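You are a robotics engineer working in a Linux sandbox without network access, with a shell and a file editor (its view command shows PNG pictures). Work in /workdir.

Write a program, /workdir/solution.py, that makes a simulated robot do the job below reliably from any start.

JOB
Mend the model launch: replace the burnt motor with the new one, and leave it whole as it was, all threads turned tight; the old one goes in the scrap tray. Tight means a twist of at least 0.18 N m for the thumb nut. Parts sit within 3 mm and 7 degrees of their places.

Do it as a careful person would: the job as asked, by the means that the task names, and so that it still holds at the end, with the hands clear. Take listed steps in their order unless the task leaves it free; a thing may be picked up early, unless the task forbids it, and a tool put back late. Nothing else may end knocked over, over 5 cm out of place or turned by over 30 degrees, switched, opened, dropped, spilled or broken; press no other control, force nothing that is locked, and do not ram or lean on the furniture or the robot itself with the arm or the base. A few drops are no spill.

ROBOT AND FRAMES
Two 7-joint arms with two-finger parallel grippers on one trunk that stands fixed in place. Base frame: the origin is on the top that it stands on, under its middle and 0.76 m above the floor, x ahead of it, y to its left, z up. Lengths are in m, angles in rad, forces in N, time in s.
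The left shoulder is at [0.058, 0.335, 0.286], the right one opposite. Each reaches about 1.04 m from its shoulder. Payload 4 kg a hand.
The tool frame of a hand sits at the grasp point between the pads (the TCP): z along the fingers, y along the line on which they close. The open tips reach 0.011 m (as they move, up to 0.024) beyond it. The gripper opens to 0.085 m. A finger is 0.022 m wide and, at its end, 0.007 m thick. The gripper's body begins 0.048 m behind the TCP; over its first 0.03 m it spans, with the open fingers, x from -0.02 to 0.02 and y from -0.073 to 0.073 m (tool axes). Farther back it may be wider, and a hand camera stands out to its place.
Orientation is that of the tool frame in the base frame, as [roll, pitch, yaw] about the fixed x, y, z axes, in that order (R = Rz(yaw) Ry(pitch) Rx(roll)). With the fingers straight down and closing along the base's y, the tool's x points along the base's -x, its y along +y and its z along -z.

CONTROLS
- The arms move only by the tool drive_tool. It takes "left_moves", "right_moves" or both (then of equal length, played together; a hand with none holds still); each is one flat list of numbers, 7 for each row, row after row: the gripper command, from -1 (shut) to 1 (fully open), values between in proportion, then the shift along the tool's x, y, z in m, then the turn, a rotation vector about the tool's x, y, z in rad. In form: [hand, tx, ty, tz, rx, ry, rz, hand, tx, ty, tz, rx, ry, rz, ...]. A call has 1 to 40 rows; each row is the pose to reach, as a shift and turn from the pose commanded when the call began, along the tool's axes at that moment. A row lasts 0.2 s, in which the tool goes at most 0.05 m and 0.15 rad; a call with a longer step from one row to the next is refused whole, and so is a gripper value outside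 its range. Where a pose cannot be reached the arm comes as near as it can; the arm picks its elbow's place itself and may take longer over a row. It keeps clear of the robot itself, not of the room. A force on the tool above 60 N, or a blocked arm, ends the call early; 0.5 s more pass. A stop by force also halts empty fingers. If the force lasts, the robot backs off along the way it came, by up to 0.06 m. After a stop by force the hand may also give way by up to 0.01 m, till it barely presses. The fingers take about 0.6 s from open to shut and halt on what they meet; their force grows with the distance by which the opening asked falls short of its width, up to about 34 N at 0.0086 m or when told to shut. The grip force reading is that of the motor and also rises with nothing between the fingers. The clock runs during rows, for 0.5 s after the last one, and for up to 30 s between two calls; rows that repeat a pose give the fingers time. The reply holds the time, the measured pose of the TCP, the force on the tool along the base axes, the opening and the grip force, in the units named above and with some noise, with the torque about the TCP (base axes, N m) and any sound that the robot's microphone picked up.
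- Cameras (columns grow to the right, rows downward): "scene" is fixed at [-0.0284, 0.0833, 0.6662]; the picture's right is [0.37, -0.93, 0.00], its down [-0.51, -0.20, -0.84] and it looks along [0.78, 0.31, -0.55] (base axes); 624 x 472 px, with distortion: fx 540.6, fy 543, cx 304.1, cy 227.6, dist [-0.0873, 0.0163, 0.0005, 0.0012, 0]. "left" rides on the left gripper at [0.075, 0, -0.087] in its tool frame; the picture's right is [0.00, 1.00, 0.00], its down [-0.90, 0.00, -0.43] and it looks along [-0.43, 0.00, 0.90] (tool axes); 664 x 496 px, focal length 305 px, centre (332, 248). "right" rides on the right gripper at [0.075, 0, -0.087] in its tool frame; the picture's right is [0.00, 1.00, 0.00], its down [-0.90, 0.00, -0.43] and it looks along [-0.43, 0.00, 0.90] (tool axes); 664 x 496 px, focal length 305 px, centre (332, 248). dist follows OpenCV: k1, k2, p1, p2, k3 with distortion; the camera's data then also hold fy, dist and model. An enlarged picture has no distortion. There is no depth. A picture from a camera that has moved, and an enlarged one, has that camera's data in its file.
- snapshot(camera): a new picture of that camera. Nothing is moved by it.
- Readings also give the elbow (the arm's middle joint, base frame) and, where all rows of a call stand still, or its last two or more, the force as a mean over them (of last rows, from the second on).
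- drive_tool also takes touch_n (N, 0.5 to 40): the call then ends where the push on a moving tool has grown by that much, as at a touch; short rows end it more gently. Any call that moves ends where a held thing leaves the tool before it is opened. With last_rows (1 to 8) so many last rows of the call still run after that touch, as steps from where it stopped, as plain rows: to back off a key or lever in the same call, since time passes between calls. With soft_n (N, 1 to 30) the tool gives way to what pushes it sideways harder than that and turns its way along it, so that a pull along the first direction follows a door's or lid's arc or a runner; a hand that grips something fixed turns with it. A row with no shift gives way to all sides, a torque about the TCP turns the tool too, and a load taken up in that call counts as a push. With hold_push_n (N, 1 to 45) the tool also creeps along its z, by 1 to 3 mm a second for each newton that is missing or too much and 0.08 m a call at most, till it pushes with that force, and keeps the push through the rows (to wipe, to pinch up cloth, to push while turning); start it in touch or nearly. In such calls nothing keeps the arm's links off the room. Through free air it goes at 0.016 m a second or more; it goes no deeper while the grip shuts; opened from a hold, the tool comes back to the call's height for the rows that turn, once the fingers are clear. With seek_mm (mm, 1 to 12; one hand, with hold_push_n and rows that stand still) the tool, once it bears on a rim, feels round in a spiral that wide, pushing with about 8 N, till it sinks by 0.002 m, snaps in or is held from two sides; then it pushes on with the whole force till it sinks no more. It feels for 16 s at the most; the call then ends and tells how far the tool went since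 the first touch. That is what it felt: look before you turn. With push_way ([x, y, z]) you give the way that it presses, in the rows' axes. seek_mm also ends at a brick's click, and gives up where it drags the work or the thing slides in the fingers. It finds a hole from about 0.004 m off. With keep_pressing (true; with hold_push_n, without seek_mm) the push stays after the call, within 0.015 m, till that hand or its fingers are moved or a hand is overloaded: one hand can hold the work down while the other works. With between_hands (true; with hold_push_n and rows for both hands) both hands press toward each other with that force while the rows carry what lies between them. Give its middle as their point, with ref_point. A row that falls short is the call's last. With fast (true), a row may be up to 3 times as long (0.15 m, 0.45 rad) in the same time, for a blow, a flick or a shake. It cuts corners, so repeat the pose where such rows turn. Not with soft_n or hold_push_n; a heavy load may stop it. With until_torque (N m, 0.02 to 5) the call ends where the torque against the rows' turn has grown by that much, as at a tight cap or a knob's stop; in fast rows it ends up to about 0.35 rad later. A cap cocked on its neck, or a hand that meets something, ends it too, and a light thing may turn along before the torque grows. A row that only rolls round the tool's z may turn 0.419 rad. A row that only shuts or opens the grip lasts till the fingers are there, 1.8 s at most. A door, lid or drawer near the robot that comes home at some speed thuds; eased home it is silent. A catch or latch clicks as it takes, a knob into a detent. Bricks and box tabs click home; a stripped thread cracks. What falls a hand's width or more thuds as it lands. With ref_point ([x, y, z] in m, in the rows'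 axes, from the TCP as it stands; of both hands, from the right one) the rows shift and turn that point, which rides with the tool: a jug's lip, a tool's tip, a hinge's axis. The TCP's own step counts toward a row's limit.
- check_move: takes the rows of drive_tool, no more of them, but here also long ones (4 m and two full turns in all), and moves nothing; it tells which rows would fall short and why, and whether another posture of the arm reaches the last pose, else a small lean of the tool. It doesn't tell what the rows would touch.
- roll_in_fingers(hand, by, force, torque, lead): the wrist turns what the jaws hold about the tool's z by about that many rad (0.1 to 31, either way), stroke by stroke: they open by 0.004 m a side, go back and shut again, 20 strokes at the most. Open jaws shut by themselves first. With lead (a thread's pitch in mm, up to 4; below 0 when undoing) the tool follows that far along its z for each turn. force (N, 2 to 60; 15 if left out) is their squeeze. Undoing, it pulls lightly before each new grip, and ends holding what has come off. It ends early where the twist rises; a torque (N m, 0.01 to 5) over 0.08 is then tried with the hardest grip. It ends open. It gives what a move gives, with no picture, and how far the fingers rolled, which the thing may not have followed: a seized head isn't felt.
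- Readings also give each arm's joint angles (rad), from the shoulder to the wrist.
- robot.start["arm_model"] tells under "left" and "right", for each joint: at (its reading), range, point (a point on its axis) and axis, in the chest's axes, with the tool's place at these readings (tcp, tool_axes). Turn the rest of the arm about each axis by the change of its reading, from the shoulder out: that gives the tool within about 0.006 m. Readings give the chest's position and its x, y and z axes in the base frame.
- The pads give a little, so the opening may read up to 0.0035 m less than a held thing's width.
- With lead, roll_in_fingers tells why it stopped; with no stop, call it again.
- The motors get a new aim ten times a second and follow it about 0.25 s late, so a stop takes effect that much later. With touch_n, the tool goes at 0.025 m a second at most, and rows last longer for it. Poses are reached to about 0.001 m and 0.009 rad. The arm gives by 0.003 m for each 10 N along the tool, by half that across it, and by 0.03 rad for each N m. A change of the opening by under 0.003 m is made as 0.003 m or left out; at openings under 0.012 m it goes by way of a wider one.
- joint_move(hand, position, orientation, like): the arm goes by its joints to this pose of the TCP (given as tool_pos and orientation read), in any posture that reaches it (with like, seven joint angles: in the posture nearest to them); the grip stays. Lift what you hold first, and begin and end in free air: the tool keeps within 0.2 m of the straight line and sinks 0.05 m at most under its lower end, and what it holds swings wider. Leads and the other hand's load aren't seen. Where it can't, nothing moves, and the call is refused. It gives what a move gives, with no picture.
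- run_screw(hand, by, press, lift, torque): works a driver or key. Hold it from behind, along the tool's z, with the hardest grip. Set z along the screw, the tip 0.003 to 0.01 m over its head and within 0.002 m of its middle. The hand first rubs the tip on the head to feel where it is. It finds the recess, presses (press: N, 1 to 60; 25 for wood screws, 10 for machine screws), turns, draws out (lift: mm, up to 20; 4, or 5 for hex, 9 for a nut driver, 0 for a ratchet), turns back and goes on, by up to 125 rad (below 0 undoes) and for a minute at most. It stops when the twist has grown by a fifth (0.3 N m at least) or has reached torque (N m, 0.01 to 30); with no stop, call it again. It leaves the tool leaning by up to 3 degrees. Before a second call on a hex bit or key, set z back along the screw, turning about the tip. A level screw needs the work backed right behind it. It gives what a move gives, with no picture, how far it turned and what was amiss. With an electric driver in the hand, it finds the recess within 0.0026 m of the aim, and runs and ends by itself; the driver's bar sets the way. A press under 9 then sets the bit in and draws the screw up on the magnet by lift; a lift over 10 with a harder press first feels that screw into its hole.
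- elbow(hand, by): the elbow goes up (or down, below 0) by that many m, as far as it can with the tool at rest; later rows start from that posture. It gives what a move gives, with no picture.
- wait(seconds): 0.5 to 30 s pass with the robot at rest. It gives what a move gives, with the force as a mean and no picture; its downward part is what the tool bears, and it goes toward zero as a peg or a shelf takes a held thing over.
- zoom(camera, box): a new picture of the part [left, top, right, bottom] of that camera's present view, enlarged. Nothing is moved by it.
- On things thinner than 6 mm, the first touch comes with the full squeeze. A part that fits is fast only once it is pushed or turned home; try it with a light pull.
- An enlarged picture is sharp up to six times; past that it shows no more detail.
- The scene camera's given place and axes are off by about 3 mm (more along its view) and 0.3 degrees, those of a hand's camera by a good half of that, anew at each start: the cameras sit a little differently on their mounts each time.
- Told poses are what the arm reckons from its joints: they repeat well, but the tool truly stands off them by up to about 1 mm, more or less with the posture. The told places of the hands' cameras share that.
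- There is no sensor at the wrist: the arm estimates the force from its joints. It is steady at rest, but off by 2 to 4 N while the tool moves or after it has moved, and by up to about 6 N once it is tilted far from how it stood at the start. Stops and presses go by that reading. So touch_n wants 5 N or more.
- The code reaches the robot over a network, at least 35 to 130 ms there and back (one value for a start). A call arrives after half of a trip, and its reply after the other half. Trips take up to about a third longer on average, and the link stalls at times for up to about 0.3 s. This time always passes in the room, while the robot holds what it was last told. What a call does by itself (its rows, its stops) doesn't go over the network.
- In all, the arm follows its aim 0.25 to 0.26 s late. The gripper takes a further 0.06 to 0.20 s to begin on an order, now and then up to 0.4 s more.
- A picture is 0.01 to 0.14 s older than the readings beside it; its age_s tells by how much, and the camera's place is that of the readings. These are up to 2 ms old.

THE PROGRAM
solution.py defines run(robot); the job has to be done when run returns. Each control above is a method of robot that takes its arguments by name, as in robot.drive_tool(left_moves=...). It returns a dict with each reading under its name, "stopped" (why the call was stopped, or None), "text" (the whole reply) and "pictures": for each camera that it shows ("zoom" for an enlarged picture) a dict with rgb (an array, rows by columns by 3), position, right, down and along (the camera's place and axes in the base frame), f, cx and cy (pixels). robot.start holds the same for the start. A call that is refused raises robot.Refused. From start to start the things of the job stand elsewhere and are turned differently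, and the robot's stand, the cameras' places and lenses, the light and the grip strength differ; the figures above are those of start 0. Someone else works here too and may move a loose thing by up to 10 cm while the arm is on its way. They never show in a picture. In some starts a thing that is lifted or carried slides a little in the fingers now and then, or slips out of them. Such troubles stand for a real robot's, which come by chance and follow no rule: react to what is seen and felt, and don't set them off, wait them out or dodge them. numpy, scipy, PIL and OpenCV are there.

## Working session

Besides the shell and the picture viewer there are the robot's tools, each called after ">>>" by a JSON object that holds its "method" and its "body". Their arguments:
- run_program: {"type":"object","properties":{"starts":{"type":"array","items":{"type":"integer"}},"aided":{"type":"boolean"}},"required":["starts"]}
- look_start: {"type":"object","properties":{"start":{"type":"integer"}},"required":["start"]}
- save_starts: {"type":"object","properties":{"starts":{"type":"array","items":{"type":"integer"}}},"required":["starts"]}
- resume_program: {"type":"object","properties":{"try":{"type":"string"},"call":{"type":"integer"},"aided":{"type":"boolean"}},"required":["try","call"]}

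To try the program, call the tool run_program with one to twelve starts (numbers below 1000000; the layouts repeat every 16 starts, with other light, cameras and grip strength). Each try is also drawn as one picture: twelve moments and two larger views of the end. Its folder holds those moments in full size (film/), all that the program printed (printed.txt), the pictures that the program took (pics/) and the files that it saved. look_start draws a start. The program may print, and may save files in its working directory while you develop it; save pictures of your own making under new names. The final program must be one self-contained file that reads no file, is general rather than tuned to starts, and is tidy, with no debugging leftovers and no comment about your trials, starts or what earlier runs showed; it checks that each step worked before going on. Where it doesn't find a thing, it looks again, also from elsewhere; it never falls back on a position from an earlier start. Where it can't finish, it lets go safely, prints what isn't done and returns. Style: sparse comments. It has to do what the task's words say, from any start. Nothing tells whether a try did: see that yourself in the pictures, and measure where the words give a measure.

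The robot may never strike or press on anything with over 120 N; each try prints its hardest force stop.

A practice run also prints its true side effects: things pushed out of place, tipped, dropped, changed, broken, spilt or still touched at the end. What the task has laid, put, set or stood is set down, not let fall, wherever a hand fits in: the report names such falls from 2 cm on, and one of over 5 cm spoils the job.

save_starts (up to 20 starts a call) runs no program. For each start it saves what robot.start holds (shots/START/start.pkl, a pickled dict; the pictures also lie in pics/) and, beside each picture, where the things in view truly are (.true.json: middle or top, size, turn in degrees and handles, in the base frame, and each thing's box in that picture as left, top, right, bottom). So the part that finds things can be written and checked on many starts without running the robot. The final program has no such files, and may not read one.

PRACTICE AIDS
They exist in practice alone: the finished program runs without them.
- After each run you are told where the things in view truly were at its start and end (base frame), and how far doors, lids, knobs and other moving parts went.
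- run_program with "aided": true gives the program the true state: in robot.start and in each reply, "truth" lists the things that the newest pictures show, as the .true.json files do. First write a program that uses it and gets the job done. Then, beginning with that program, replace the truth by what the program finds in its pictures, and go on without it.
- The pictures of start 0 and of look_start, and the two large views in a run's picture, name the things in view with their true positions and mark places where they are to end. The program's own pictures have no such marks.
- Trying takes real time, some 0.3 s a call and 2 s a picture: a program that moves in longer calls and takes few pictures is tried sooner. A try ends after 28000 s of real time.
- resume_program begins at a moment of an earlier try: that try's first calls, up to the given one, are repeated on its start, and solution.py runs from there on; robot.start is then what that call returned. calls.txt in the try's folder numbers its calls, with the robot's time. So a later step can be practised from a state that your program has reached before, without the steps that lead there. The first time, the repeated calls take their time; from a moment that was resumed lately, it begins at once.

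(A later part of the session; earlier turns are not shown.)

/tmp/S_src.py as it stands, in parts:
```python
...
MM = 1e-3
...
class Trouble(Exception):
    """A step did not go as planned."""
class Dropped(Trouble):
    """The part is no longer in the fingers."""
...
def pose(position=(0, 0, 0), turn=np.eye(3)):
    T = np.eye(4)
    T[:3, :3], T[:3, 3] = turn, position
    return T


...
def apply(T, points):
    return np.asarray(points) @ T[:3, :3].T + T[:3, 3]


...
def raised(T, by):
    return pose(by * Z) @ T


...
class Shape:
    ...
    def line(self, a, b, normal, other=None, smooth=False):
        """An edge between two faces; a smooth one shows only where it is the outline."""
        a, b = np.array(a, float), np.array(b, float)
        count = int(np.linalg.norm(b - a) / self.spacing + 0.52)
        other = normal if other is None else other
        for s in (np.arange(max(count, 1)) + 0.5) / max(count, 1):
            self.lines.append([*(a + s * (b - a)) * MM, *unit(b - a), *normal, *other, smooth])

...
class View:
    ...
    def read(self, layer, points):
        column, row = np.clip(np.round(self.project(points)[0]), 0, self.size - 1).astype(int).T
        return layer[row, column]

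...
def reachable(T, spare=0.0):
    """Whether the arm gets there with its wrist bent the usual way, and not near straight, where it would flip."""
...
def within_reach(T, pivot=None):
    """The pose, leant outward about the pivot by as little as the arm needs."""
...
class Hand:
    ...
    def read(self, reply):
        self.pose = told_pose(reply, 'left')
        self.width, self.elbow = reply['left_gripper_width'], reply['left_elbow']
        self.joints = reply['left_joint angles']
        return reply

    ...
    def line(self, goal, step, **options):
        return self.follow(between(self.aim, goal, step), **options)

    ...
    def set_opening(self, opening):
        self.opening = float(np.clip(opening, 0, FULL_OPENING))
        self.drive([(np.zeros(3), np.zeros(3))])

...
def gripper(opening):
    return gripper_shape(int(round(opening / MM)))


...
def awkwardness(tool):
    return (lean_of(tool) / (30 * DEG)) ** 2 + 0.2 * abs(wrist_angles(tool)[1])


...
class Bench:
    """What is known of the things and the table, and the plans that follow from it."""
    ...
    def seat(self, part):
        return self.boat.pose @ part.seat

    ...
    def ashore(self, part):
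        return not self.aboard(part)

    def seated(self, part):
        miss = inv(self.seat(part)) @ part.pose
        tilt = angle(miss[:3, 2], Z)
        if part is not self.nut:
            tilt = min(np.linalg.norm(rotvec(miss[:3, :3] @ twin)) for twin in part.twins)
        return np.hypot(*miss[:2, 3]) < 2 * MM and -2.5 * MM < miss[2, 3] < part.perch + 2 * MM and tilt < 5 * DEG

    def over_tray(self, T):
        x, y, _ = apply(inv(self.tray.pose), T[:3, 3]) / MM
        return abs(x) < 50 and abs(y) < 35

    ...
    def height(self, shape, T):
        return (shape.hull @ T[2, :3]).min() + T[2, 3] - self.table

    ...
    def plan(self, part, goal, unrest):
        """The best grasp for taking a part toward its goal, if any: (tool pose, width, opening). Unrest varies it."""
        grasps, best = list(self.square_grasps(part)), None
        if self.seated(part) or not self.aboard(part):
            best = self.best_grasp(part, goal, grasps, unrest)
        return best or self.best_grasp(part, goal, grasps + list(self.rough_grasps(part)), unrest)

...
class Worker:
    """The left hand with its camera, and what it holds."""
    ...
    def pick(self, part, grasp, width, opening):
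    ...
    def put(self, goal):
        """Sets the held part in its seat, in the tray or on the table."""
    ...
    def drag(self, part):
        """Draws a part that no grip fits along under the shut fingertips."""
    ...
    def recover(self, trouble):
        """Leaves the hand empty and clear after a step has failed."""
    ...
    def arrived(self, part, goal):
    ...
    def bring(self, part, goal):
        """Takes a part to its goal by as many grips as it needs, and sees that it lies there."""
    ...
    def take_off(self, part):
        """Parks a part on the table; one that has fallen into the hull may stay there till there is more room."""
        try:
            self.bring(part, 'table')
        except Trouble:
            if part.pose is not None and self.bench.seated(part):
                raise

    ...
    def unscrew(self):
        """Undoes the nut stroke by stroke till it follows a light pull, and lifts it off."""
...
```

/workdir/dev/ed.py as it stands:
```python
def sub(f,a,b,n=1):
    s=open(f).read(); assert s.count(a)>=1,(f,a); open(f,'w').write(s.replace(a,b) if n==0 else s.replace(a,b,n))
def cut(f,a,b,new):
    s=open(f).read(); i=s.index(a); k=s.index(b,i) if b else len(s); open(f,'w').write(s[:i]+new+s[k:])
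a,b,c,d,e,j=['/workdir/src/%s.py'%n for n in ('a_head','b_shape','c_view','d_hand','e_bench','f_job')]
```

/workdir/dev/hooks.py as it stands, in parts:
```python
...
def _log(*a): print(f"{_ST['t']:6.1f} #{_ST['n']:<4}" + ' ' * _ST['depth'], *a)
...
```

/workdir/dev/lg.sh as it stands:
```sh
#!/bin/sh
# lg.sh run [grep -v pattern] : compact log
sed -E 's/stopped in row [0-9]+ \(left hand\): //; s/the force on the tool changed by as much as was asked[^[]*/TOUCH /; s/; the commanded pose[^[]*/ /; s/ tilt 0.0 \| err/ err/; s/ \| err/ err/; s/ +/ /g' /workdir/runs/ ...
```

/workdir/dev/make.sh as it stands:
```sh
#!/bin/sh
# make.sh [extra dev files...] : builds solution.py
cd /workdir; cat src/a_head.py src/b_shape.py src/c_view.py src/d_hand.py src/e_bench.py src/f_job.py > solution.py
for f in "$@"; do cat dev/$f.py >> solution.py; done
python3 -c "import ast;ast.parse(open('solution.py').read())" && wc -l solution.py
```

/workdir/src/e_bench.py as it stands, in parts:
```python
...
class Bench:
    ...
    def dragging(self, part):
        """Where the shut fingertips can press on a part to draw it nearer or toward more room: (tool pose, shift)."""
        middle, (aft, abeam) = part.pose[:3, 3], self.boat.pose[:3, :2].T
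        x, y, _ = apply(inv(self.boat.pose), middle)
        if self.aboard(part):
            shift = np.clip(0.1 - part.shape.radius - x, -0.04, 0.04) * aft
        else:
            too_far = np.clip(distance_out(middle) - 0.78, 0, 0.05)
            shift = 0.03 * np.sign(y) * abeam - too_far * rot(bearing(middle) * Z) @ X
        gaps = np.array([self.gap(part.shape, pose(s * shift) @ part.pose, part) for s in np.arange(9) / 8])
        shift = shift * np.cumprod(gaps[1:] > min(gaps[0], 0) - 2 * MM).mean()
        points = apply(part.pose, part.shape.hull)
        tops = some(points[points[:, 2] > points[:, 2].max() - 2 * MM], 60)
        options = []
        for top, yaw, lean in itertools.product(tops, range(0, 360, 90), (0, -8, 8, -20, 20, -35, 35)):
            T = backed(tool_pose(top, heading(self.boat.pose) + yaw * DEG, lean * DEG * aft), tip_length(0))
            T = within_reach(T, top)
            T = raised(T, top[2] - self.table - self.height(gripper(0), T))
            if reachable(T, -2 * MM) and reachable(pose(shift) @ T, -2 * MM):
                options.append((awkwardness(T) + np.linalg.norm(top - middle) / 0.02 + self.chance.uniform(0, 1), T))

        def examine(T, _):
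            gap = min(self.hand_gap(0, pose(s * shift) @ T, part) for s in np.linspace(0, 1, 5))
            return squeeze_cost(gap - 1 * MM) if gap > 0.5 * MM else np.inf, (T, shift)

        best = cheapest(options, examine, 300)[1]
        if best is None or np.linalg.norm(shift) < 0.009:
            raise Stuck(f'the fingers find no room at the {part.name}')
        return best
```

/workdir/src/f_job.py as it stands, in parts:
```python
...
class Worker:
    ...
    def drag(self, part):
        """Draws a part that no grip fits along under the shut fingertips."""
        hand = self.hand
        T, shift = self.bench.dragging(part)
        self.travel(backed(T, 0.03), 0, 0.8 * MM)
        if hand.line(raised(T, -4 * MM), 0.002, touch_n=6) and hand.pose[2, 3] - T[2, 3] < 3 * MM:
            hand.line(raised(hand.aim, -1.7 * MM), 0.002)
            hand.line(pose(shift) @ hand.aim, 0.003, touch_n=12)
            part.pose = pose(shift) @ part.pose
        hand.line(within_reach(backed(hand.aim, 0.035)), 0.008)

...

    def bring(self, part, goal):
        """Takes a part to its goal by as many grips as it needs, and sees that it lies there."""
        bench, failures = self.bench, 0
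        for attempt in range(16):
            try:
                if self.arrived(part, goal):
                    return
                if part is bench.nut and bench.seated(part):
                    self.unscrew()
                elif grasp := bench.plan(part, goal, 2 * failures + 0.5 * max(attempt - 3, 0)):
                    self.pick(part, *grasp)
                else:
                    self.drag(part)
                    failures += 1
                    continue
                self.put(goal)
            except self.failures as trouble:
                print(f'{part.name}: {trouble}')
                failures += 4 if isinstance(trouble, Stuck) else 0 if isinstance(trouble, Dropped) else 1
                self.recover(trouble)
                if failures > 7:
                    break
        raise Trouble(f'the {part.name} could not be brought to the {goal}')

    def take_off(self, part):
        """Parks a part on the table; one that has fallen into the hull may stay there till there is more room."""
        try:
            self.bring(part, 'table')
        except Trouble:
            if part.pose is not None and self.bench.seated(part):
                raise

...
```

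View /tmp/s1.png

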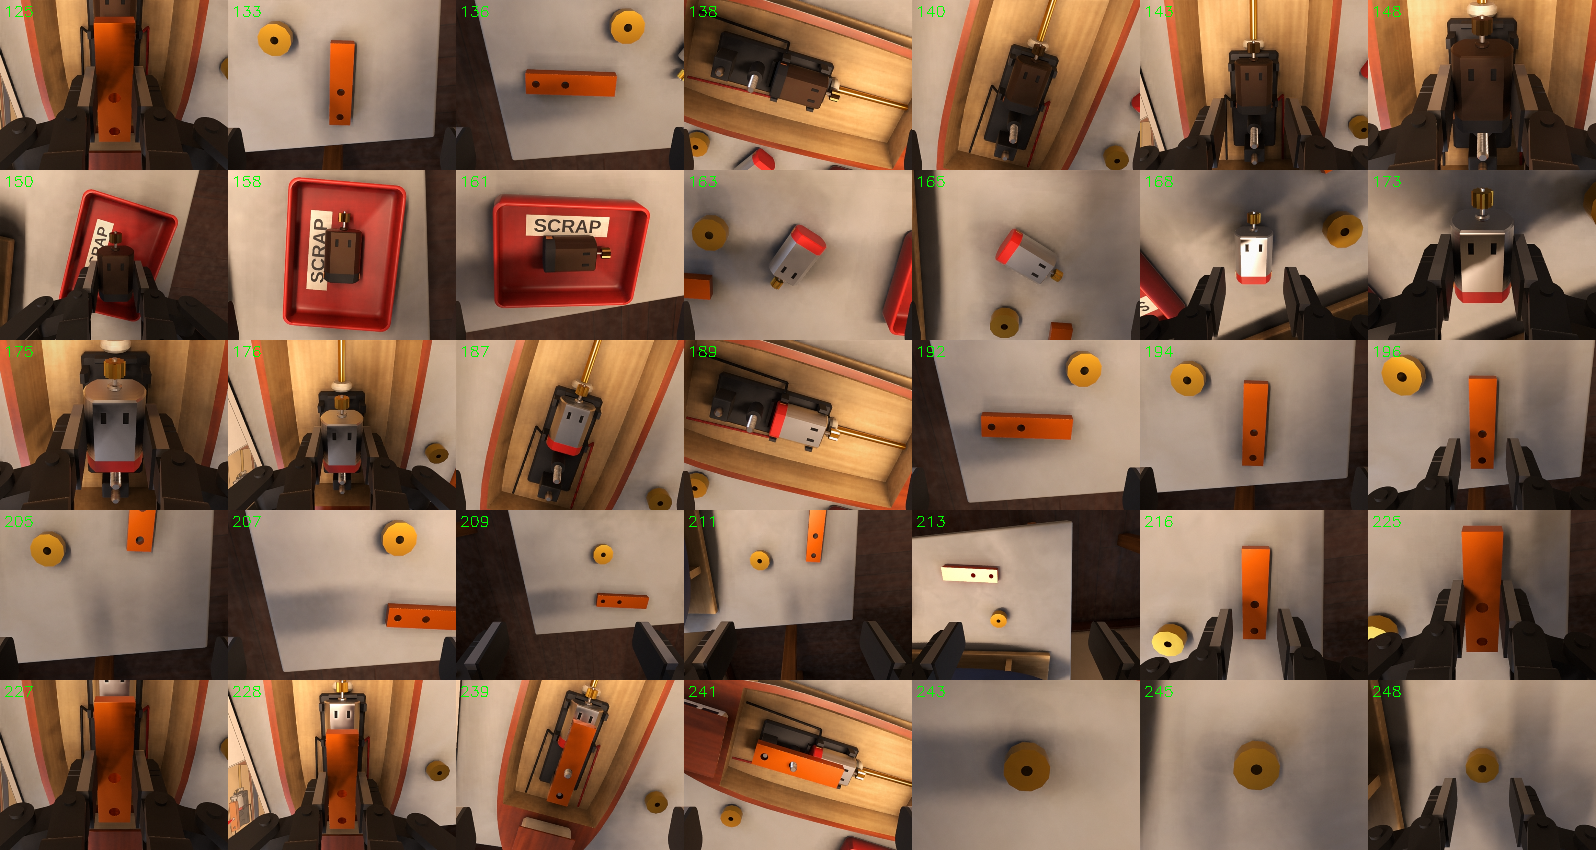

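```bash
cd /workdir && cat > dev/forcedrag.py <<'EOF'


# ================= dev only: the first plan for each part on the table is a drag
_plan, _FD = Bench.plan, set()
def _plan2(b, part, goal, unrest):
    if b.ashore(part) and part not in _FD:
        _FD.add(part); return None
    return _plan(b, part, goal, unrest)
Bench.plan = _plan2
EOF
dev/make.sh hooks forcedrag
```

```text
1773 solution.py
```

>>> {"method": "resume_program", "body": {"try": "028_start203", "call": 165, "aided": true}}

```text
start 203: the program ran to its end; ended at 1171 s after 344 calls; force stops 0; side effects: none; picture: runs/029_start203/film.png
truly, at the start (base frame, m): launch hull middle [0.727, 0.498, 0.03], turned 6.0 degrees; new motor middle [0.861, 0.338, -0.008], turned 107.0 degrees; motor clamp middle [0.716, 0.497, 0.062], turned 6.0 degrees; thumb nut middle [0.711, 0.496, 0.075], turned 6.0 degrees; burnt motor middle [0.755, 0.501, 0.045], turned 6.0 degrees; scrap tray top [0.598, 0.275, -0.016], turned -14.0 degrees; scrap tray middle [0.598, 0.275, -0.006], turned -14.0 degrees; launch leaflet middle [0.737, 0.751, 0.113], turned -2.0 degrees
truly, at the end (base frame, m): launch hull middle [0.726, 0.497, 0.03], turned 6.0 degrees; new motor middle [0.754, 0.5, 0.045], turned 6.0 degrees; motor clamp middle [0.715, 0.496, 0.062], turned 6.0 degrees; thumb nut middle [0.71, 0.496, 0.075], turned -75.0 degrees; burnt motor middle [0.605, 0.274, -0.004], turned -9.0 degrees; scrap tray top [0.598, 0.275, -0.016], turned -14.0 degrees; green lead middle [0.994, 0.443, -0.018]; green plug middle [0.994, 0.26, -0.014], turned -180.0 degrees; blue plug middle [1.107, 0.332, -0.014], turned 90.0 degrees; green plug middle [0.994, 0.626, -0.014],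 turned 0.0 degrees; scrap tray middle [0.598, 0.275, -0.006], turned -14.0 degrees; launch leaflet middle [0.737, 0.751, 0.113], turned -2.0 degrees; radio test board middle [1.305, 0.464, 0.043], turned 0.0 degrees
The launch is mended.
```

```bash
cd /workdir && dev/lg.sh 029_start203 140 | grep -v "track_boat\|locate" | awk '/bring new motor -> seat/{f=1} f' | head -52
```

```text
 742.3 #134 bring new motor -> seat ========
 753.2 #138 spot -> 0.93 at (913.7 414.0 -10.9) yaw 106.1 err (-0.4 -1.8 -2.9) tyaw 106.0 ttilt 0 
 753.2 #138 drag new motor
 753.2 #138 dragging -> (898.7 405.6 25.5) lean 24 wrist [ 53. -88.] (-46.4 -34.4 -0.0) gap 23.9 
 771.7 #146 spot -> 0.96 at (914.3 414.2 -9.6) yaw 106.1 err (-0.7 -1.6 -1.6) tyaw 106.0 ttilt 0 
 771.7 #146 pick new motor (904.0 411.4 10.6) lean 28 wrist [ 44. 106.] width 30 open 39 gap 1.2
 785.8 #152 close_on -> width 29.7 grip (-0.4 0.0 23.2) credit 0.84 
 787.2 #153 put seat
 787.2 #154 feel_grip -> True grip (-0.5 0.0 23.0) at (907.8 412.2 4.2) yaw 106.0 tilt 1.3 err (-0.3 -0.6 -0.6) tyaw 105.0 ttilt 0 
 795.6 #156 lower -> True aim (766.6 260.7 12.5) lean 28 wrist [58. -2.] off (0.5 -0.1 -1.3) 
 805.2 #163 spot -> 0.68 at (770.0 250.1 -9.7) yaw 21.2 tilt 0.1 err (-1.0 -0.2 -1.7) tyaw 21.0 ttilt 0 [9s]
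 805.2 #163 pick new motor (770.0 250.0 7.0) lean 0 wrist [78. 28.] width 30 open 39 gap 4.4
 825.4 #172 close_on -> width 29.9 grip (0.6 0.0 16.5) credit 0.75 
 826.8 #173 put seat
 826.8 #174 feel_grip -> True grip (1.1 -0.0 15.0) at (770.9 250.0 6.7) yaw 21.0 tilt 1.0 err (-0.1 -0.4 -0.2) tyaw 21.0 ttilt 0 
 832.8 #176 feel_grip -> True grip (1.2 -0.0 14.8) at (746.5 499.3 67.3) yaw 6.2 tilt 0.1 err (-0.0 -0.9 0.3) tyaw 6.0 ttilt 1 
 840.0 #182 STOP drive_tool TOUCH [0.7454, 0.4989, 0.0606] [-1.4, 0.7, 1.6] [-0.293, 1.253, -0.243, 0.492, 0.232, 1.417, 0.07] 
 840.0 #182 lower -> True aim (744.9 499.0 58.8) lean 0 wrist [81. -7.] off (0.5 -0.1 1.8) 
 848.3 #189 spot -> 0.89 at (745.2 498.9 44.3) yaw 6.3 tilt 0.1 err (-1.3 -0.3 -1.7) tyaw 6.0 ttilt 0 
 848.3 #189 bring motor clamp -> seat ========
 856.3 #193 spot -> 0.95 at (750.4 314.6 -17.5) yaw 21.3 tilt 179.9 err (-0.6 -0.4 -2.5) tyaw 21.0 ttilt 0 
 856.3 #193 drag motor clamp
 856.3 #193 dragging -> (748.8 316.5 12.1) lean 8 wrist [68. 1.] (3.4 -29.8 -0.0) gap 10.9 
 866.3 #198 STOP drive_tool TOUCH [0.7484, 0.3174, 0.0131] [-1.1, 1.1, 1.6] [-0.141, 1.232, -0.323, 0.731, 0.182, 1.194, -0.152] 
 877.4 #206 spot -> 1.01 at (753.9 289.2 -15.9) yaw 21.0 tilt 180.0 err (-1.1 -0.8 -0.9) tyaw 21.0 ttilt 0 
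 877.4 #206 pick motor clamp (753.9 289.1 4.1) lean 0 wrist [71. 25.] width 20 open 29 gap 3.7
 887.0 #211 close_on -> width 20.0 grip (0.6 0.0 19.4) credit 0.98 
 888.6 #212 put seat
 888.6 #213 feel_grip -> True grip (0.4 -0.0 20.3) at (753.7 288.8 -1.7) yaw 21.0 tilt 179.1 err (-1.3 -0.2 -1.7) tyaw 21.0 ttilt 0 
 893.8 #215 feel_grip -> True grip (0.9 0.0 19.4) at (715.5 496.4 90.0) yaw 6.9 tilt 179.0 err (-0.5 -0.6 -1.0) tyaw 7.0 ttilt 1 
 901.4 #221 lower -> True aim (714.0 495.8 80.4) lean 1 wrist [74. -7.] off (0.3 -0.4 0.1) 
 911.2 #228 spot -> 1.04 at (714.6 496.0 60.7) yaw 6.5 tilt 0.2 err (-1.4 -0.0 -1.3) tyaw 6.0 ttilt 0 
 911.2 #228 bring thumb nut -> seat ========
 918.2 #232 spot -> 1.02 at (705.0 365.8 -10.6) yaw 18.0 err (-1.0 -0.2 -1.1) tyaw 49.0 ttilt 0 
 918.2 #232 drag thumb nut
 918.2 #232 dragging -> (705.6 359.4 19.6) lean 8 wrist [63. 12.] (3.3 -29.8 -0.0) gap 11.5 
 939.4 #244 spot -> 1.00 at (705.6 366.0 -10.7) yaw 18.7 err (-0.4 -1.0 -1.2) tyaw 49.0 ttilt 0 
 939.4 #244 pick thumb nut (705.6 366.0 6.2) lean 0 wrist [60. 91.] width 26 open 35 gap 4.4
 950.0 #251 close_on -> width 26.9 grip (-0.4 0.0 16.5) credit 0.88 
 951.4 #252 put seat
 951.4 #253 feel_grip -> True grip (-0.8 -0.0 16.4) at (706.1 365.9 4.7) yaw 18.7 tilt 0.7 err (-0.9 -1.1 -1.8) tyaw 49.0 ttilt 1 
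 955.9 #255 feel_grip -> True grip (-0.7 -0.0 16.1) at (709.2 496.1 95.1) yaw -53.1 tilt 0.4 err (-0.8 -0.9 -1.4) tyaw -23.0 ttilt 1 
 962.0 #261 lower -> True aim (710.2 494.7 98.5) lean 1 wrist [74. 8.] off (-0.3 0.4 -0.2) 
 970.6 #268 spot -> 1.00 at (709.8 495.3 82.8) yaw -53.6 err (-0.2 -0.7 -0.7) tyaw -24.0 ttilt 0 
 970.6 #268 tighten 
1121.4 #319 STOP roll_in_fingers the twist at the wrist rose to the torque asked for [0.7102, 0.4955, 0.0935] [-0.3, 1.2, -0.2] [-0.23, 1.06
1123.7 #321 STOP drive_tool the torque grew by the amount asked [0.7099, 0.4956, 0.0936] [-0.9, -0.2, 1.4] [-0.232, 1.068, 0.044, 0.778, -0.
1124.7 #322 resists -> True 
1127.4 #324 tighten -> True 
1134.8 #329 spot -> 0.99 at (709.3 494.9 76.2) yaw -45.2 tilt 0.1 err (-0.7 -1.1 -1.3) tyaw -75.0 ttilt 0 
1141.0 #333 spot -> 1.02 at (714.6 495.7 60.6) yaw 6.5 tilt 0.1 err (-0.4 -0.3 -1.4) tyaw 6.0 ttilt 0 
1147.3 #337 spot -> 0.65 at (745.4 498.8 45.2) yaw 6.9 tilt 0.1 err (-1.1 -0.2 0.2) tyaw 6.0 ttilt 0 
```

```bash
cd /workdir && sed -n '/^139 /p;/^14[0-2] /p;/^23[3-9] /p' runs/029_start203/readings.txt | cut -c1-140
```

```text
139 760.0 drive_tool [0.8863, 0.4047, 0.0528] [-2.723, -0.007, -1.463] F[-1.7, 2.3, 0.5] T[-0.45, -0.32, -0.11] w0.0 g24.8 q[-0.166, 1.276, 
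140 764.0 drive_tool [0.8987, 0.4055, 0.025] [-2.724, -0.014, -1.459] F[-2.5, 1.7, 3.8] T[-0.22, -0.26, -0.06] w0.0 g25.4 q[-0.152, 1.368, -
141 765.7 drive_tool [0.8837, 0.4053, 0.0538] [-2.724, -0.014, -1.459] F[-1.3, 2.7, 0.2] T[-0.36, -0.14, -0.21] w0.0 g24.6 q[-0.171, 1.265, 
142 767.0 drive_tool [0.869, 0.3771, 0.1204] [-2.794, -0.002, -1.472] F[-0.4, 1.8, 0.8] T[-0.21, -0.12, -0.04] w0.0 g25.0 q[-0.113, 1.216, -
233 924.1 drive_tool [0.7056, 0.3549, 0.0489] [-3.0, 0.007, 0.11] F[-0.2, -0.3, 0.8] T[-0.19, 0.07, -0.01] w0.0 g24.8 q[-0.112, 1.101, -0.36
234 925.0 drive_tool [0.7063, 0.3561, 0.0491] [-3.006, 0.0, 0.113] F[-0.8, 0.8, 1.7] T[-0.37, -0.02, -0.02] w0.0 g25.2 q[-0.117, 1.094, -0.3
235 925.8 drive_tool [0.7055, 0.3551, 0.049] [-3.006, 0.0, 0.113] F[-1.1, 0.2, 2.0] T[-0.27, -0.07, -0.03] w0.0 g25.4 q[-0.115, 1.094, -0.36
236 926.7 drive_tool [0.7058, 0.3555, 0.0489] [-2.997, 0.002, 0.107] F[-0.1, -0.5, 0.9] T[-0.12, 0.1, 0.08] w0.0 g25.3 q[-0.11, 1.096, -0.36
237 927.7 drive_tool [0.7067, 0.3545, 0.0499] [-3.0, -0.004, 0.114] F[-0.4, -0.4, 1.1] T[-0.16, 0.1, 0.02] w0.0 g25.1 q[-0.112, 1.093, -0.36
238 931.7 drive_tool [0.7058, 0.3584, 0.0193] [-3.0, -0.004, 0.114] F[-1.5, -1.3, 5.8] T[-0.19, 0.23, 0.08] w0.0 g25.0 q[-0.113, 1.131, -0.3
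239 933.3 drive_tool [0.7065, 0.3536, 0.0517] [-3.0, -0.004, 0.114] F[0.2, 0.7, 0.9] T[-0.34, 0.08, -0.06] w0.0 g25.3 q[-0.106, 1.089, -0.35
```

```bash
cd /workdir && python3 - <<'EOF'
import sys; sys.path.insert(0,'dev')
from ed import *
sub(e,"""            T = raised(T, top[2] - self.table - self.height(gripper(0), T))
""","""            tips = apply(T, gripper(0).hull)
            T = pose(top - tips[tips[:, 2] < tips[:, 2].min() + 1 * MM].mean(0)) @ T
""")
sub(e,"""            if reachable(T, -2 * MM) and reachable(pose(shift) @ T, -2 * MM):
                options.append((awkwardness(T) + np.linalg.norm(top - middle) / 0.02 + self.chance.uniform(0, 1), T))
""","""            if reachable(T, -7 * MM) and reachable(pose(shift) @ T, -7 * MM):
                options.append((awkwardness(T) + np.linalg.norm(top - middle) / 0.015 + self.chance.uniform(0, 0.7), T))
""")
sub(j,"if hand.line(raised(T, -4 * MM), 0.002, touch_n=6) and hand.pose[2, 3] - T[2, 3] < 3 * MM:","if hand.line(raised(T, -8 * MM), 0.002, touch_n=6) and hand.pose[2, 3] - T[2, 3] < 4 * MM:")
EOF
cat dev/stop.py; dev/make.sh hooks forcedrag; awk 'length>120{print FILENAME": "FNR": "length}' src/*.py
```

```text
# ================= dev only: stop once the clamp is out
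_bring0 = Worker.bring
def _bring3(w, part, goal):
    if part is w.bench.old: raise KeyError('stop')
    return _bring0(w, part, goal)
Worker.bring = _bring3
1774 solution.py
```

>>> {"method": "resume_program", "body": {"try": "029_start203", "call": 165, "aided": true}}

```text
start 203: the program ran to its end; ended at 1205 s after 367 calls; force stops 0; side effects: none; picture: runs/030_start203/film.png
truly, at the start (base frame, m): launch hull middle [0.727, 0.498, 0.03], turned 6.0 degrees; new motor middle [0.861, 0.338, -0.008], turned 107.0 degrees; motor clamp middle [0.716, 0.497, 0.062], turned 6.0 degrees; thumb nut middle [0.711, 0.496, 0.075], turned 6.0 degrees; burnt motor middle [0.755, 0.501, 0.045], turned 6.0 degrees; scrap tray top [0.598, 0.275, -0.016], turned -14.0 degrees; scrap tray middle [0.598, 0.275, -0.006], turned -14.0 degrees; launch leaflet middle [0.737, 0.751, 0.113], turned -2.0 degrees
truly, at the end (base frame, m): launch hull middle [0.726, 0.498, 0.03], turned 6.0 degrees; new motor middle [0.753, 0.501, 0.045], turned 6.0 degrees; motor clamp middle [0.715, 0.496, 0.062], turned 6.0 degrees; thumb nut middle [0.71, 0.496, 0.075], turned 17.0 degrees; burnt motor middle [0.605, 0.274, -0.004], turned -9.0 degrees; scrap tray top [0.598, 0.275, -0.016], turned -14.0 degrees; green lead middle [0.994, 0.443, -0.018]; green plug middle [0.994, 0.26, -0.014], turned -180.0 degrees; blue plug middle [1.107, 0.332, -0.014], turned 90.0 degrees; green plug middle [0.994, 0.626, -0.014], turned 0.0 degrees; scrap tray middle [0.598, 0.275, -0.006], turned -14.0 degrees; launch leaflet middle [0.737, 0.751, 0.113], turned -2.0 degrees; radio test board middle [1.305, 0.464, 0.043], turned 0.0 degrees
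The launch is mended.
```

```bash
cd /workdir && dev/lg.sh 030_start203 140 | grep -v "track_boat\|locate" | grep -B2 -A4 " drag " | cut -c1-125
```

```text
 748.1 #143 bring new motor -> seat ========
 756.9 #147 spot -> 0.93 at (913.5 414.0 -10.1) yaw 106.2 err (-0.6 -1.8 -2.1) tyaw 106.0 ttilt 0 
 756.9 #147 drag new motor
 756.9 #147 dragging -> (901.8 415.3 25.9) lean 23 wrist [59. 91.] (-46.5 -34.4 -0.0) gap 17.0 
 769.3 #151 STOP drive_tool TOUCH [0.9008, 0.4144, 0.0254] [-0.4, 3.0, 2.8] [-0.017, 1.382, 0.515, 0.396, -0.565, 1.005, -1.4
 784.0 #159 spot -> 0.17 at (892.3 396.9 -22.2) yaw -163.8 tilt 89.3 err (-25.5 -25.1 -19.6) tyaw 106.0 ttilt 48 
 800.3 #165 spot -> 0.71 at (912.4 412.3 -7.1) yaw 105.5 tilt 131.0 err (-0.6 -0.5 -2.1) tyaw 106.0 ttilt 48 
--
 871.6 #207 bring motor clamp -> seat ========
 879.5 #211 spot -> 0.97 at (750.4 314.7 -16.8) yaw 21.3 tilt 0.1 err (-0.6 -0.3 -1.8) tyaw 21.0 ttilt 0 
 879.5 #211 drag motor clamp
 879.5 #211 dragging -> (751.8 311.0 12.1) lean 0 wrist [71. 8.] (3.4 -29.8 -0.0) gap 11.4 
 890.8 #217 STOP drive_tool TOUCH [0.7529, 0.3114, 0.013] [-1.2, 0.4, 2.5] [0.026, 1.223, 0.003, 0.691, -0.002, 1.222, -0.138
 902.1 #225 spot -> 0.99 at (753.1 288.0 -17.3) yaw 20.7 tilt 0.1 err (-0.9 -1.0 -2.3) tyaw 21.0 ttilt 0 
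 902.1 #225 pick motor clamp (764.3 292.3 4.3) lean 0 wrist [74. 24.] width 20 open 29 gap 3.7
--
 939.6 #251 bring thumb nut -> seat ========
 947.7 #255 spot -> 1.03 at (704.9 366.1 -10.8) yaw 79.0 err (-1.1 0.1 -1.3) tyaw 49.0 ttilt 0 
 947.7 #255 drag thumb nut
 947.7 #255 dragging -> (707.8 364.7 18.7) lean 0 wrist [62. 4.] (3.4 -29.8 -0.0) gap 3.4 
 961.5 #261 STOP drive_tool TOUCH [0.7077, 0.3649, 0.0191] [-0.6, 0.8, 2.0] [-0.11, 1.1, -0.136, 0.977, 0.14, 1.075, -0.134] 
 972.8 #269 spot -> 1.00 at (707.8 339.1 -10.9) yaw 109.0 err (-1.2 -0.9 -1.4) tyaw 49.0 ttilt 0 
 972.8 #269 pick thumb nut (709.3 339.2 5.9) lean 5 wrist [71. 3.] width 26 open 35 gap 4.4
```

```bash
cd /workdir && python3 - <<'EOF'
import glob,re
for f in sorted(glob.glob('runs/0[12]*/log.txt')):
    L=open(f).read().split('\n'); cur=None
    for i,l in enumerate(L):
        if '========' in l: cur=l.split('bring')[1].replace('=','').strip()
        if 'recover Dropped' in l and cur and 'table' not in cur:
            nxt=next((m for m in L[i+1:] if '========' in m or ' pick ' in m or ' drag ' in m or 'tighten' in m or 'END' in m or 'unscrew' in m),'')
            if ' pick ' not in nxt and ' drag ' not in nxt:
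                print(f[5:-8],cur,'|',L[i-2].strip()[:150],'|',nxt.strip()[:50])
EOF
```

```text
015_start107 thumb nut -> seat | 1017.8 #595    STOP drive_tool stopped in row 1 (left hand): the held thing left the tool; the commanded pose is now the measured one [0.7164, 0.3891, | Stopped, as the thumb nut could not be brought to 
018_start128 motor clamp -> seat | 714.4 #360    DRILL drop motor clamp (58.1 -48.3 105.8) | 778.5 #388  bring thumb nut -> table ========
018_start130 new motor -> seat | 391.4 #186    DRILL drop new motor (35.0 -0.0 106.6) | 403.6 #195  bring motor clamp -> seat ========
018_start136 new motor -> seat | 472.0 #242    DRILL drop new motor (33.9 0.7 103.9) | 482.3 #250  bring motor clamp -> seat ========
018_start142 new motor -> seat | 485.6 #246    DRILL drop new motor (34.3 0.1 119.3) | 496.6 #254  bring motor clamp -> seat ========
018_start142 motor clamp -> seat | 521.5 #267    DRILL drop motor clamp (-2.0 -18.3 130.4) | 552.5 #282  bring thumb nut -> table ========
026_start152 new motor -> seat | 545.0 #262    DRILL drop new motor (33.3 -0.5 104.6) | 581.3 #277  bring motor clamp -> seat ========
```

```bash
cd /workdir && python3 - <<'EOF'
import sys; sys.path.insert(0,'dev')
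from ed import *
cut(j,"    def bring(self, part, goal):","    def take_off(self, part):",'''    def bring(self, part, goal):
        """Takes a part to its goal by as many grips as it needs; one that has fallen there is set down anew."""
        bench, failures, fallen = self.bench, 0, False
        for attempt in range(16):
            try:
                if self.arrived(part, goal) and not (fallen and goal != 'table' and bench.plan(part, goal, 0)):
                    return
                fallen = False
                if part is bench.nut and bench.seated(part):
                    self.unscrew()
                elif grasp := bench.plan(part, goal, 2 * failures + 0.5 * max(attempt - 3, 0)):
                    self.pick(part, *grasp)
                else:
                    self.drag(part)
                    failures += 1
                    continue
                self.put(goal)
            except self.failures as trouble:
                print(f'{part.name}: {trouble}')
                fallen = isinstance(trouble, Dropped)
                failures += 4 if isinstance(trouble, Stuck) else 0 if fallen else 1
                self.recover(trouble)
                if failures > 7:
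                    break
        raise Trouble(f'the {part.name} could not be brought to the {goal}')

''')
EOF
cat > dev/goaldrop.py <<'EOF'


# ================= dev only: let each part fall at its goal once
_GD, _lower = set(), Worker.lower
def _lower2(w, T, leeway):
    part, b = w.held, w.bench
    there = b.over_tray(T) if part is b.old else np.linalg.norm((T @ w.grip - b.seat(part))[:3, 3]) < 0.012
    if there and part not in _GD:
        _GD.add(part); h = w.hand
        h.line(within_reach(raised(T, 0.065)) if part is b.old else raised(T, 0.008 if part is b.nut else 0.024), 0.004)
        h.set_opening(h.width + 0.012); _log('DRILL drop at goal', part.name)
        raise Dropped('drill')
    return _lower(w, T, leeway)
Worker.lower = _lower2
EOF
dev/make.sh hooks goaldrop
```

```text
1781 solution.py
```

>>> {"method": "run_program", "body": {"starts": [168,169,170,171,172,173], "aided": true}}

```text
start 168: the program ran to its end; ended at 865 s after 458 calls; force stops 0; side effects: none; picture: runs/031_start168/film.png
truly, at the start (base frame, m): launch hull middle [0.74, 0.469, 0.03], turned -7.0 degrees; new motor middle [0.664, 0.3, -0.008], turned 8.0 degrees; motor clamp middle [0.729, 0.47, 0.062], turned -7.0 degrees; thumb nut middle [0.724, 0.471, 0.075], turned -7.0 degrees; burnt motor middle [0.767, 0.465, 0.045], turned -7.0 degrees; scrap tray top [0.821, 0.285, -0.016], turned -155.0 degrees
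truly, at the end (base frame, m): launch hull middle [0.739, 0.468, 0.03], turned -7.0 degrees; new motor middle [0.767, 0.465, 0.045], turned -7.0 degrees; motor clamp middle [0.728, 0.47, 0.062], turned -7.0 degrees; thumb nut middle [0.724, 0.47, 0.075], turned 122.0 degrees; burnt motor middle [0.829, 0.283, -0.004], turned -8.0 degrees; scrap tray top [0.821, 0.285, -0.016], turned -155.0 degrees
burnt motor: drill / new motor: drill / motor clamp: drill / thumb nut: drill / thumb nut: the fingers missed it / The launch is mended.

start 169: the program ran to its end; ended at 798 s after 419 calls; force stops 0; side effects: none; picture: runs/031_start169/film.png
truly, at the start (base frame, m): launch hull middle [0.735, 0.463, 0.03], turned -5.0 degrees; new motor middle [0.68, 0.295, -0.008], turned -90.0 degrees; motor clamp middle [0.724, 0.464, 0.062], turned -5.0 degrees; thumb nut middle [0.719, 0.464, 0.075], turned -5.0 degrees; burnt motor middle [0.762, 0.46, 0.045], turned -5.0 degrees; scrap tray top [0.858, 0.263, -0.016], turned -3.0 degrees
truly, at the end (base frame, m): launch hull middle [0.734, 0.463, 0.03], turned -5.0 degrees; new motor middle [0.762, 0.46, 0.045], turned -6.0 degrees; motor clamp middle [0.724, 0.464, 0.062], turned -5.0 degrees; thumb nut middle [0.718, 0.464, 0.075], turned -22.0 degrees; burnt motor middle [0.866, 0.263, -0.004], turned -5.0 degrees; scrap tray top [0.858, 0.263, -0.016], turned -3.0 degrees
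burnt motor: drill / new motor: drill / motor clamp: drill / thumb nut: drill / thumb nut: the part slipped out of the fingers / The launch is mended.

start 170: the program ran to its end; ended at 1382 s after 685 calls; force stops 0; side effects: none; picture: runs/031_start170/film.png
truly, at the start (base frame, m): launch hull middle [0.726, 0.519, 0.03], turned -21.0 degrees; new motor middle [0.646, 0.313, -0.008], turned 132.0 degrees; motor clamp middle [0.716, 0.522, 0.062], turned -21.0 degrees; thumb nut middle [0.711, 0.524, 0.075], turned -21.0 degrees; burnt motor middle [0.752, 0.509, 0.045], turned -21.0 degrees; scrap tray top [0.83, 0.326, -0.016], turned 9.0 degrees; launch leaflet middle [0.743, 0.76, 0.113], turned 1.0 degrees
truly, at the end (base frame, m): launch hull middle [0.725, 0.518, 0.03], turned -20.0 degrees; new motor middle [0.752, 0.509, 0.045], turned -21.0 degrees; motor clamp middle [0.716, 0.523, 0.062], turned -20.0 degrees; thumb nut middle [0.71, 0.524, 0.075], turned -154.0 degrees; burnt motor middle [0.839, 0.325, -0.004], turned -6.0 degrees; scrap tray top [0.83, 0.326, -0.016], turned 9.0 degrees; launch leaflet middle [0.743, 0.76, 0.113], turned 1.0 degrees
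burnt motor: drill / new motor: it is not where it was / new motor: drill / motor clamp: drill / thumb nut: drill / Could not look the work over: the new motor has left its seat / motor clamp: the part slipped out of the fingers / The launch is mended.

start 171: the program ran to its end; ended at 881 s after 443 calls; force stops 0; side effects: none; picture: runs/031_start171/film.png
truly, at the start (base frame, m): launch hull middle [0.727, 0.498, 0.03], turned 6.0 degrees; new motor middle [0.861, 0.338, -0.008], turned 107.0 degrees; motor clamp middle [0.716, 0.497, 0.062], turned 6.0 degrees; thumb nut middle [0.711, 0.496, 0.075], turned 6.0 degrees; burnt motor middle [0.755, 0.501, 0.045], turned 6.0 degrees; scrap tray top [0.598, 0.275, -0.016], turned -14.0 degrees; launch leaflet middle [0.737, 0.751, 0.113], turned -2.0 degrees; scrap tray middle [0.598, 0.275, -0.006], turned -14.0 degrees
truly, at the end (base frame, m): launch hull middle [0.727, 0.498, 0.03], turned 6.0 degrees; new motor middle [0.755, 0.501, 0.045], turned 7.0 degrees; motor clamp middle [0.716, 0.497, 0.062], turned 7.0 degrees; thumb nut middle [0.711, 0.496, 0.075], turned 76.0 degrees; burnt motor middle [0.594, 0.272, -0.004], turned -131.0 degrees; scrap tray top [0.599, 0.278, -0.016], turned -13.0 degrees; launch leaflet middle [0.737, 0.751, 0.113], turned -2.0 degrees; scrap tray middle [0.599, 0.278, -0.006], turned -13.0 degrees
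thumb nut: the part slipped out of the fingers / burnt motor: drill / new motor: drill / motor clamp: drill / thumb nut: drill / The launch is mended.

start 172: the program ran to its end; ended at 753 s after 424 calls; force stops 0; side effects: none; picture: runs/031_start172/film.png
truly, at the start (base frame, m): launch hull middle [0.71, 0.462, 0.03], turned -4.0 degrees; new motor middle [0.608, 0.34, -0.008], turned -119.0 degrees; motor clamp middle [0.699, 0.462, 0.062], turned -4.0 degrees; thumb nut middle [0.694, 0.463, 0.075], turned -4.0 degrees; burnt motor middle [0.738, 0.46, 0.045], turned -4.0 degrees; scrap tray top [0.895, 0.293, -0.016], turned 37.0 degrees
truly, at the end (base frame, m): launch hull middle [0.71, 0.462, 0.03], turned -4.0 degrees; new motor middle [0.738, 0.46, 0.045], turned -4.0 degrees; motor clamp middle [0.699, 0.462, 0.062], turned -4.0 degrees; thumb nut middle [0.694, 0.463, 0.075], turned 6.0 degrees; burnt motor middle [0.899, 0.299, -0.004], turned 39.0 degrees; scrap tray top [0.893, 0.294, -0.016], turned 36.0 degrees
burnt motor: drill / new motor: the part slipped out of the fingers / new motor: drill / motor clamp: drill / thumb nut: drill / The launch is mended.

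start 173: the program ran to its end; ended at 776 s after 386 calls; force stops 0; side effects: none; picture: runs/031_start173/film.png
truly, at the start (base frame, m): launch hull middle [0.744, 0.46, 0.03], turned 6.0 degrees; new motor middle [0.597, 0.303, -0.008], turned 7.0 degrees; motor clamp middle [0.734, 0.459, 0.062], turned 6.0 degrees; thumb nut middle [0.729, 0.458, 0.075], turned 6.0 degrees; burnt motor middle [0.772, 0.463, 0.045], turned 6.0 degrees; scrap tray top [0.743, 0.293, -0.016], turned -81.0 degrees; launch leaflet middle [0.745, 0.742, 0.113], turned 4.0 degrees
truly, at the end (base frame, m): launch hull middle [0.745, 0.459, 0.03], turned 8.0 degrees; new motor middle [0.772, 0.463, 0.045], turned 7.0 degrees; motor clamp middle [0.734, 0.459, 0.062], turned 8.0 degrees; thumb nut middle [0.729, 0.457, 0.075], turned -167.0 degrees; burnt motor middle [0.751, 0.292, -0.004], turned -8.0 degrees; scrap tray top [0.743, 0.293, -0.016], turned -81.0 degrees; launch leaflet middle [0.745, 0.742, 0.113], turned 4.0 degrees
burnt motor: drill / new motor: drill / motor clamp: drill / thumb nut: drill / The launch is mended.
```

```bash
cd /workdir && dev/lg.sh 031_start170 150 | grep -B14 -A2 "Could not look"; grep -h -A2 "^ *[0-9.]* #[0-9]* *locate new motor" runs/0{26,27,31}_*/log.txt | grep "spot" | awk '$3=="spot" {print $5}' | sort -n | head -20 | tr '\n' ' '; echo; dev/lg.sh 031_start168 150 | grep -B8 -A8 "missed"
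```

```text
 745.2 #383 STOP roll_in_fingers None [0.7105, 0.524, 0.0924] [-0.8, 0.6, -1.7] [-0.389, 1.11, -0.311, 0.728, 0.279, 1.325, 2.477] fingers rolled: 12.
 773.3 #384 STOP roll_in_fingers the twist at the wrist rose to the torque asked for [0.7108, 0.5248, 0.092] [-0.9, 1.2, 0.8] [-0.356, 1.114, -0.206, 
 775.6 #386 STOP drive_tool the torque grew by the amount asked [0.7108, 0.5249, 0.092] [-0.2, 1.6, -0.4] [-0.358, 1.114, -0.209, 0.702, 0.187, 1.342,
 776.6 #387 resists -> True 
 779.0 #389 tighten -> True 
 779.0 #389 locate thumb nut
 784.7 #394 track_boat -> True n2 0.79 at (710.7 524.1 -20.5) yaw -20.6 err (-0.7 0.6 -0.5) tyaw -20.0 ttilt 0 
 784.7 #394 spot -> 0.92 at (710.8 524.0 77.7) yaw -128.1 err (-0.2 -0.0 0.2) tyaw 22.0 ttilt 0 
 784.7 #394 locate motor clamp
 790.0 #398 track_boat -> True n2 0.82 at (710.3 524.1 -20.5) yaw -20.4 err (-1.0 0.6 -0.5) tyaw -20.0 ttilt 0 
 790.0 #398 spot -> 1.00 at (715.5 522.7 61.6) yaw -20.3 tilt 0.1 err (-0.5 -0.3 -0.4) tyaw -20.0 ttilt 0 
 790.0 #398 locate new motor
 795.9 #402 track_boat -> True n2 0.81 at (710.9 524.1 -20.5) yaw -20.4 err (-0.3 0.6 -0.5) tyaw -20.0 ttilt 0 
 795.9 #402 spot -> 0.62 at (744.6 511.7 45.0) yaw -20.0 tilt 43.4 err (-0.3 0.2 -0.1) tyaw -20.0 ttilt 0 [8s]
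Could not look the work over: the new motor has left its seat
 795.9 #402 recover Trouble('the new motor has left its seat')
 807.0 #404 bring thumb nut -> table ========
0.08 0.22 0.23 0.24 0.26 0.27 0.27 0.34 0.39 0.41 0.46 0.52 0.55 0.61 0.62 0.62 0.63 0.64 0.64 0.65 
 480.0 #292 DRILL drop at goal thumb nut
thumb nut: drill
 480.0 #292 recover Dropped('drill')
 482.4 #294 locate thumb nut
 491.4 #301 track_boat -> True n3 0.76 at (723.5 470.7 -20.6) yaw -7.3 err (-1.0 -0.3 -0.6) tyaw -7.0 ttilt 0 
 491.4 #301 spot -> 0.95 at (723.5 470.7 83.3) yaw 107.1 err (-0.5 -0.3 -0.2) tyaw -161.0 ttilt 0 
 491.4 #301 unscrew 
 500.4 #303 track_boat -> True n1 0.82 at (723.4 470.8 -20.5) yaw -7.4 err (-1.0 -0.2 -0.5) tyaw -7.0 ttilt 0 
thumb nut: the fingers missed it
 528.4 #319 recover Trouble('the fingers missed it')
 531.1 #321 locate thumb nut
 536.9 #326 track_boat -> True n2 0.88 at (723.4 470.8 -20.4) yaw -7.2 err (-1.1 0.8 -0.4) tyaw -7.0 ttilt 0 
 536.9 #326 spot -> 0.37 at (732.2 449.3 66.6) yaw -146.9 tilt 97.9 err (-8.1 8.9 26.9) tyaw 149.0 ttilt 106 
 551.1 #333 track_boat -> True n3 0.80 at (723.6 470.6 -20.4) yaw -7.3 err (-0.8 0.6 -0.4) tyaw -7.0 ttilt 0 
 551.1 #333 spot -> 0.61 at (738.1 435.8 39.1) yaw 22.7 tilt 105.1 err (-0.4 -0.3 -0.2) tyaw 149.0 ttilt 106 
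 564.5 #339 track_boat -> True n3 0.82 at (723.7 470.6 -20.5) yaw -7.3 err (-0.8 0.6 -0.5) tyaw -7.0 ttilt 0 
 564.5 #339 spot -> 0.76 at (737.9 436.0 39.3) yaw 34.1 tilt 106.2 err (-0.6 -0.0 -0.0) tyaw 149.0 ttilt 106 
 564.5 #339 pick thumb nut (737.1 433.0 61.7) lean 8 wrist [67. 73.] width 29 open 38 gap 2.6
```

```bash
cd /workdir && sed -n '/^30[4-9] /p;/^31[0-9] /p' runs/031_start168/readings.txt | cut -c1-135; for r in runs/0{26,27,31}_*; do grep "spot" $r/log.txt | tail -2 | head -1 | awk '{printf "%s/%s ", $5, ($12=="tilt"?$13:"0")}'; done
```

```text
304 501.3 drive_tool [0.7241, 0.4698, 0.1202] [3.138, 0.0, 0.04] F[-0.5, -0.1, 0.0] T[-0.06, -0.03, 0.01] w0.0364 g0.1 q[-0.387, 1.148,
305 502.1 drive_tool [0.7228, 0.4715, 0.1211] [-3.136, -0.002, 0.033] F[0.0, -1.7, 0.4] T[0.1, -0.04, -0.17] w0.0364 g0.0 q[-0.389, 1.1
306 502.9 drive_tool [0.7236, 0.4699, 0.12] [3.14, 0.0, 0.038] F[0.2, 0.8, 0.6] T[-0.01, -0.06, 0.02] w0.0364 g0.0 q[-0.387, 1.147, -0.
307 503.6 drive_tool [0.7238, 0.4714, 0.1203] [-3.141, -0.002, 0.038] F[0.1, -0.8, 0.4] T[0.01, -0.05, -0.07] w0.0364 g0.0 q[-0.387, 1.
308 505.5 drive_tool [0.7237, 0.4716, 0.0996] [-3.141, 0.0, 0.038] F[0.4, -0.9, 0.3] T[0.28, 0.25, 0.13] w0.0364 g0.0 q[-0.393, 1.164, 
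309 508.1 drive_tool [0.7235, 0.471, 0.0996] [-3.14, -0.002, -2.063] F[-0.3, -0.6, -1.0] T[0.07, -0.02, 0.09] w0.0364 g0.0 q[-0.454, 1.
310 509.5 drive_tool [0.7238, 0.4711, 0.1001] [-3.138, -0.002, -2.052] F[-0.3, -0.6, 0.7] T[0.02, -0.2, 0.08] w0.0268 g33.7 q[-0.452, 1
311 513.8 drive_tool [0.723, 0.4716, 0.1003] [3.14, -0.002, 2.133] F[-3.3, 0.5, -0.3] T[-0.07, -0.01, -0.08] w0.0264 g34.0 q[0.04, 1.16
312 514.7 drive_tool [0.723, 0.4716, 0.1003] [3.14, -0.003, 2.133] F[-3.1, 0.7, -5.7] T[-0.05, -0.04, -0.02] w0.0264 g33.5 q[0.038, 1.1
313 515.6 drive_tool [0.7243, 0.4709, 0.1038] [3.135, 0.002, 2.129] F[-1.2, -0.6, 4.3] T[-0.12, -0.35, -0.05] w0.0264 g34.2 q[0.04, 1.1
314 516.8 drive_tool [0.7235, 0.4711, 0.1002] [3.135, 0.002, 2.131] F[-0.6, -0.3, 1.4] T[0.05, -0.08, 0.16] w0.0364 g0.1 q[0.044, 1.159
315 521.1 drive_tool [0.724, 0.4719, 0.1007] [-3.138, 0.003, -2.065] F[0.1, -1.4, -1.8] T[0.08, 0.18, -0.02] w0.0364 g0.0 q[-0.417, 1.1
316 522.2 drive_tool [0.7238, 0.4711, 0.1008] [-3.138, 0.005, -2.052] F[0.8, -1.8, -1.4] T[0.16, 0.24, 0.09] w0.0224 g0.1 q[-0.415, 1.1
317 526.6 drive_tool [0.7234, 0.4716, 0.1006] [3.138, 0.0, 2.136] F[-0.1, -0.5, 0.9] T[-0.06, 0.03, 0.03] w0.0224 g0.1 q[0.04, 1.164, 0
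318 527.5 drive_tool [0.7237, 0.4712, 0.1032] [3.138, 0.001, 2.131] F[-0.7, 0.2, -0.2] T[-0.17, -0.06, 0.11] w0.0224 g0.1 q[0.04, 1.161
319 528.4 drive_tool [0.7237, 0.4713, 0.1033] [3.138, 0.001, 2.131] F[-0.7, 0.2, -0.2] T[-0.17, -0.05, 0.12] w0.0 g24.2 q[0.038, 1.161,
0.90/0.0 0.67/0.0 0.73/0.1 0.75/0.1 0.71/180.0 0.79/0.1 0.81/0.0 0.90/0.0 0.75/0.1 0.73/0.0 0.92/0.1 0.64/0.1 0.84/0.1 0.73/0.1 0.81/0.0 0.89/0.0 0.77/0.0 0.72/0.1 0.69/0.1 0.72/0.1 0.62/0.0 0.82/0.0 0.68/0.0 0.63/0.1 0.88/0.0 0.55/0.1 0.64/0.0 0.69/0.1 0.83/0.0 0.85/0.0 
```

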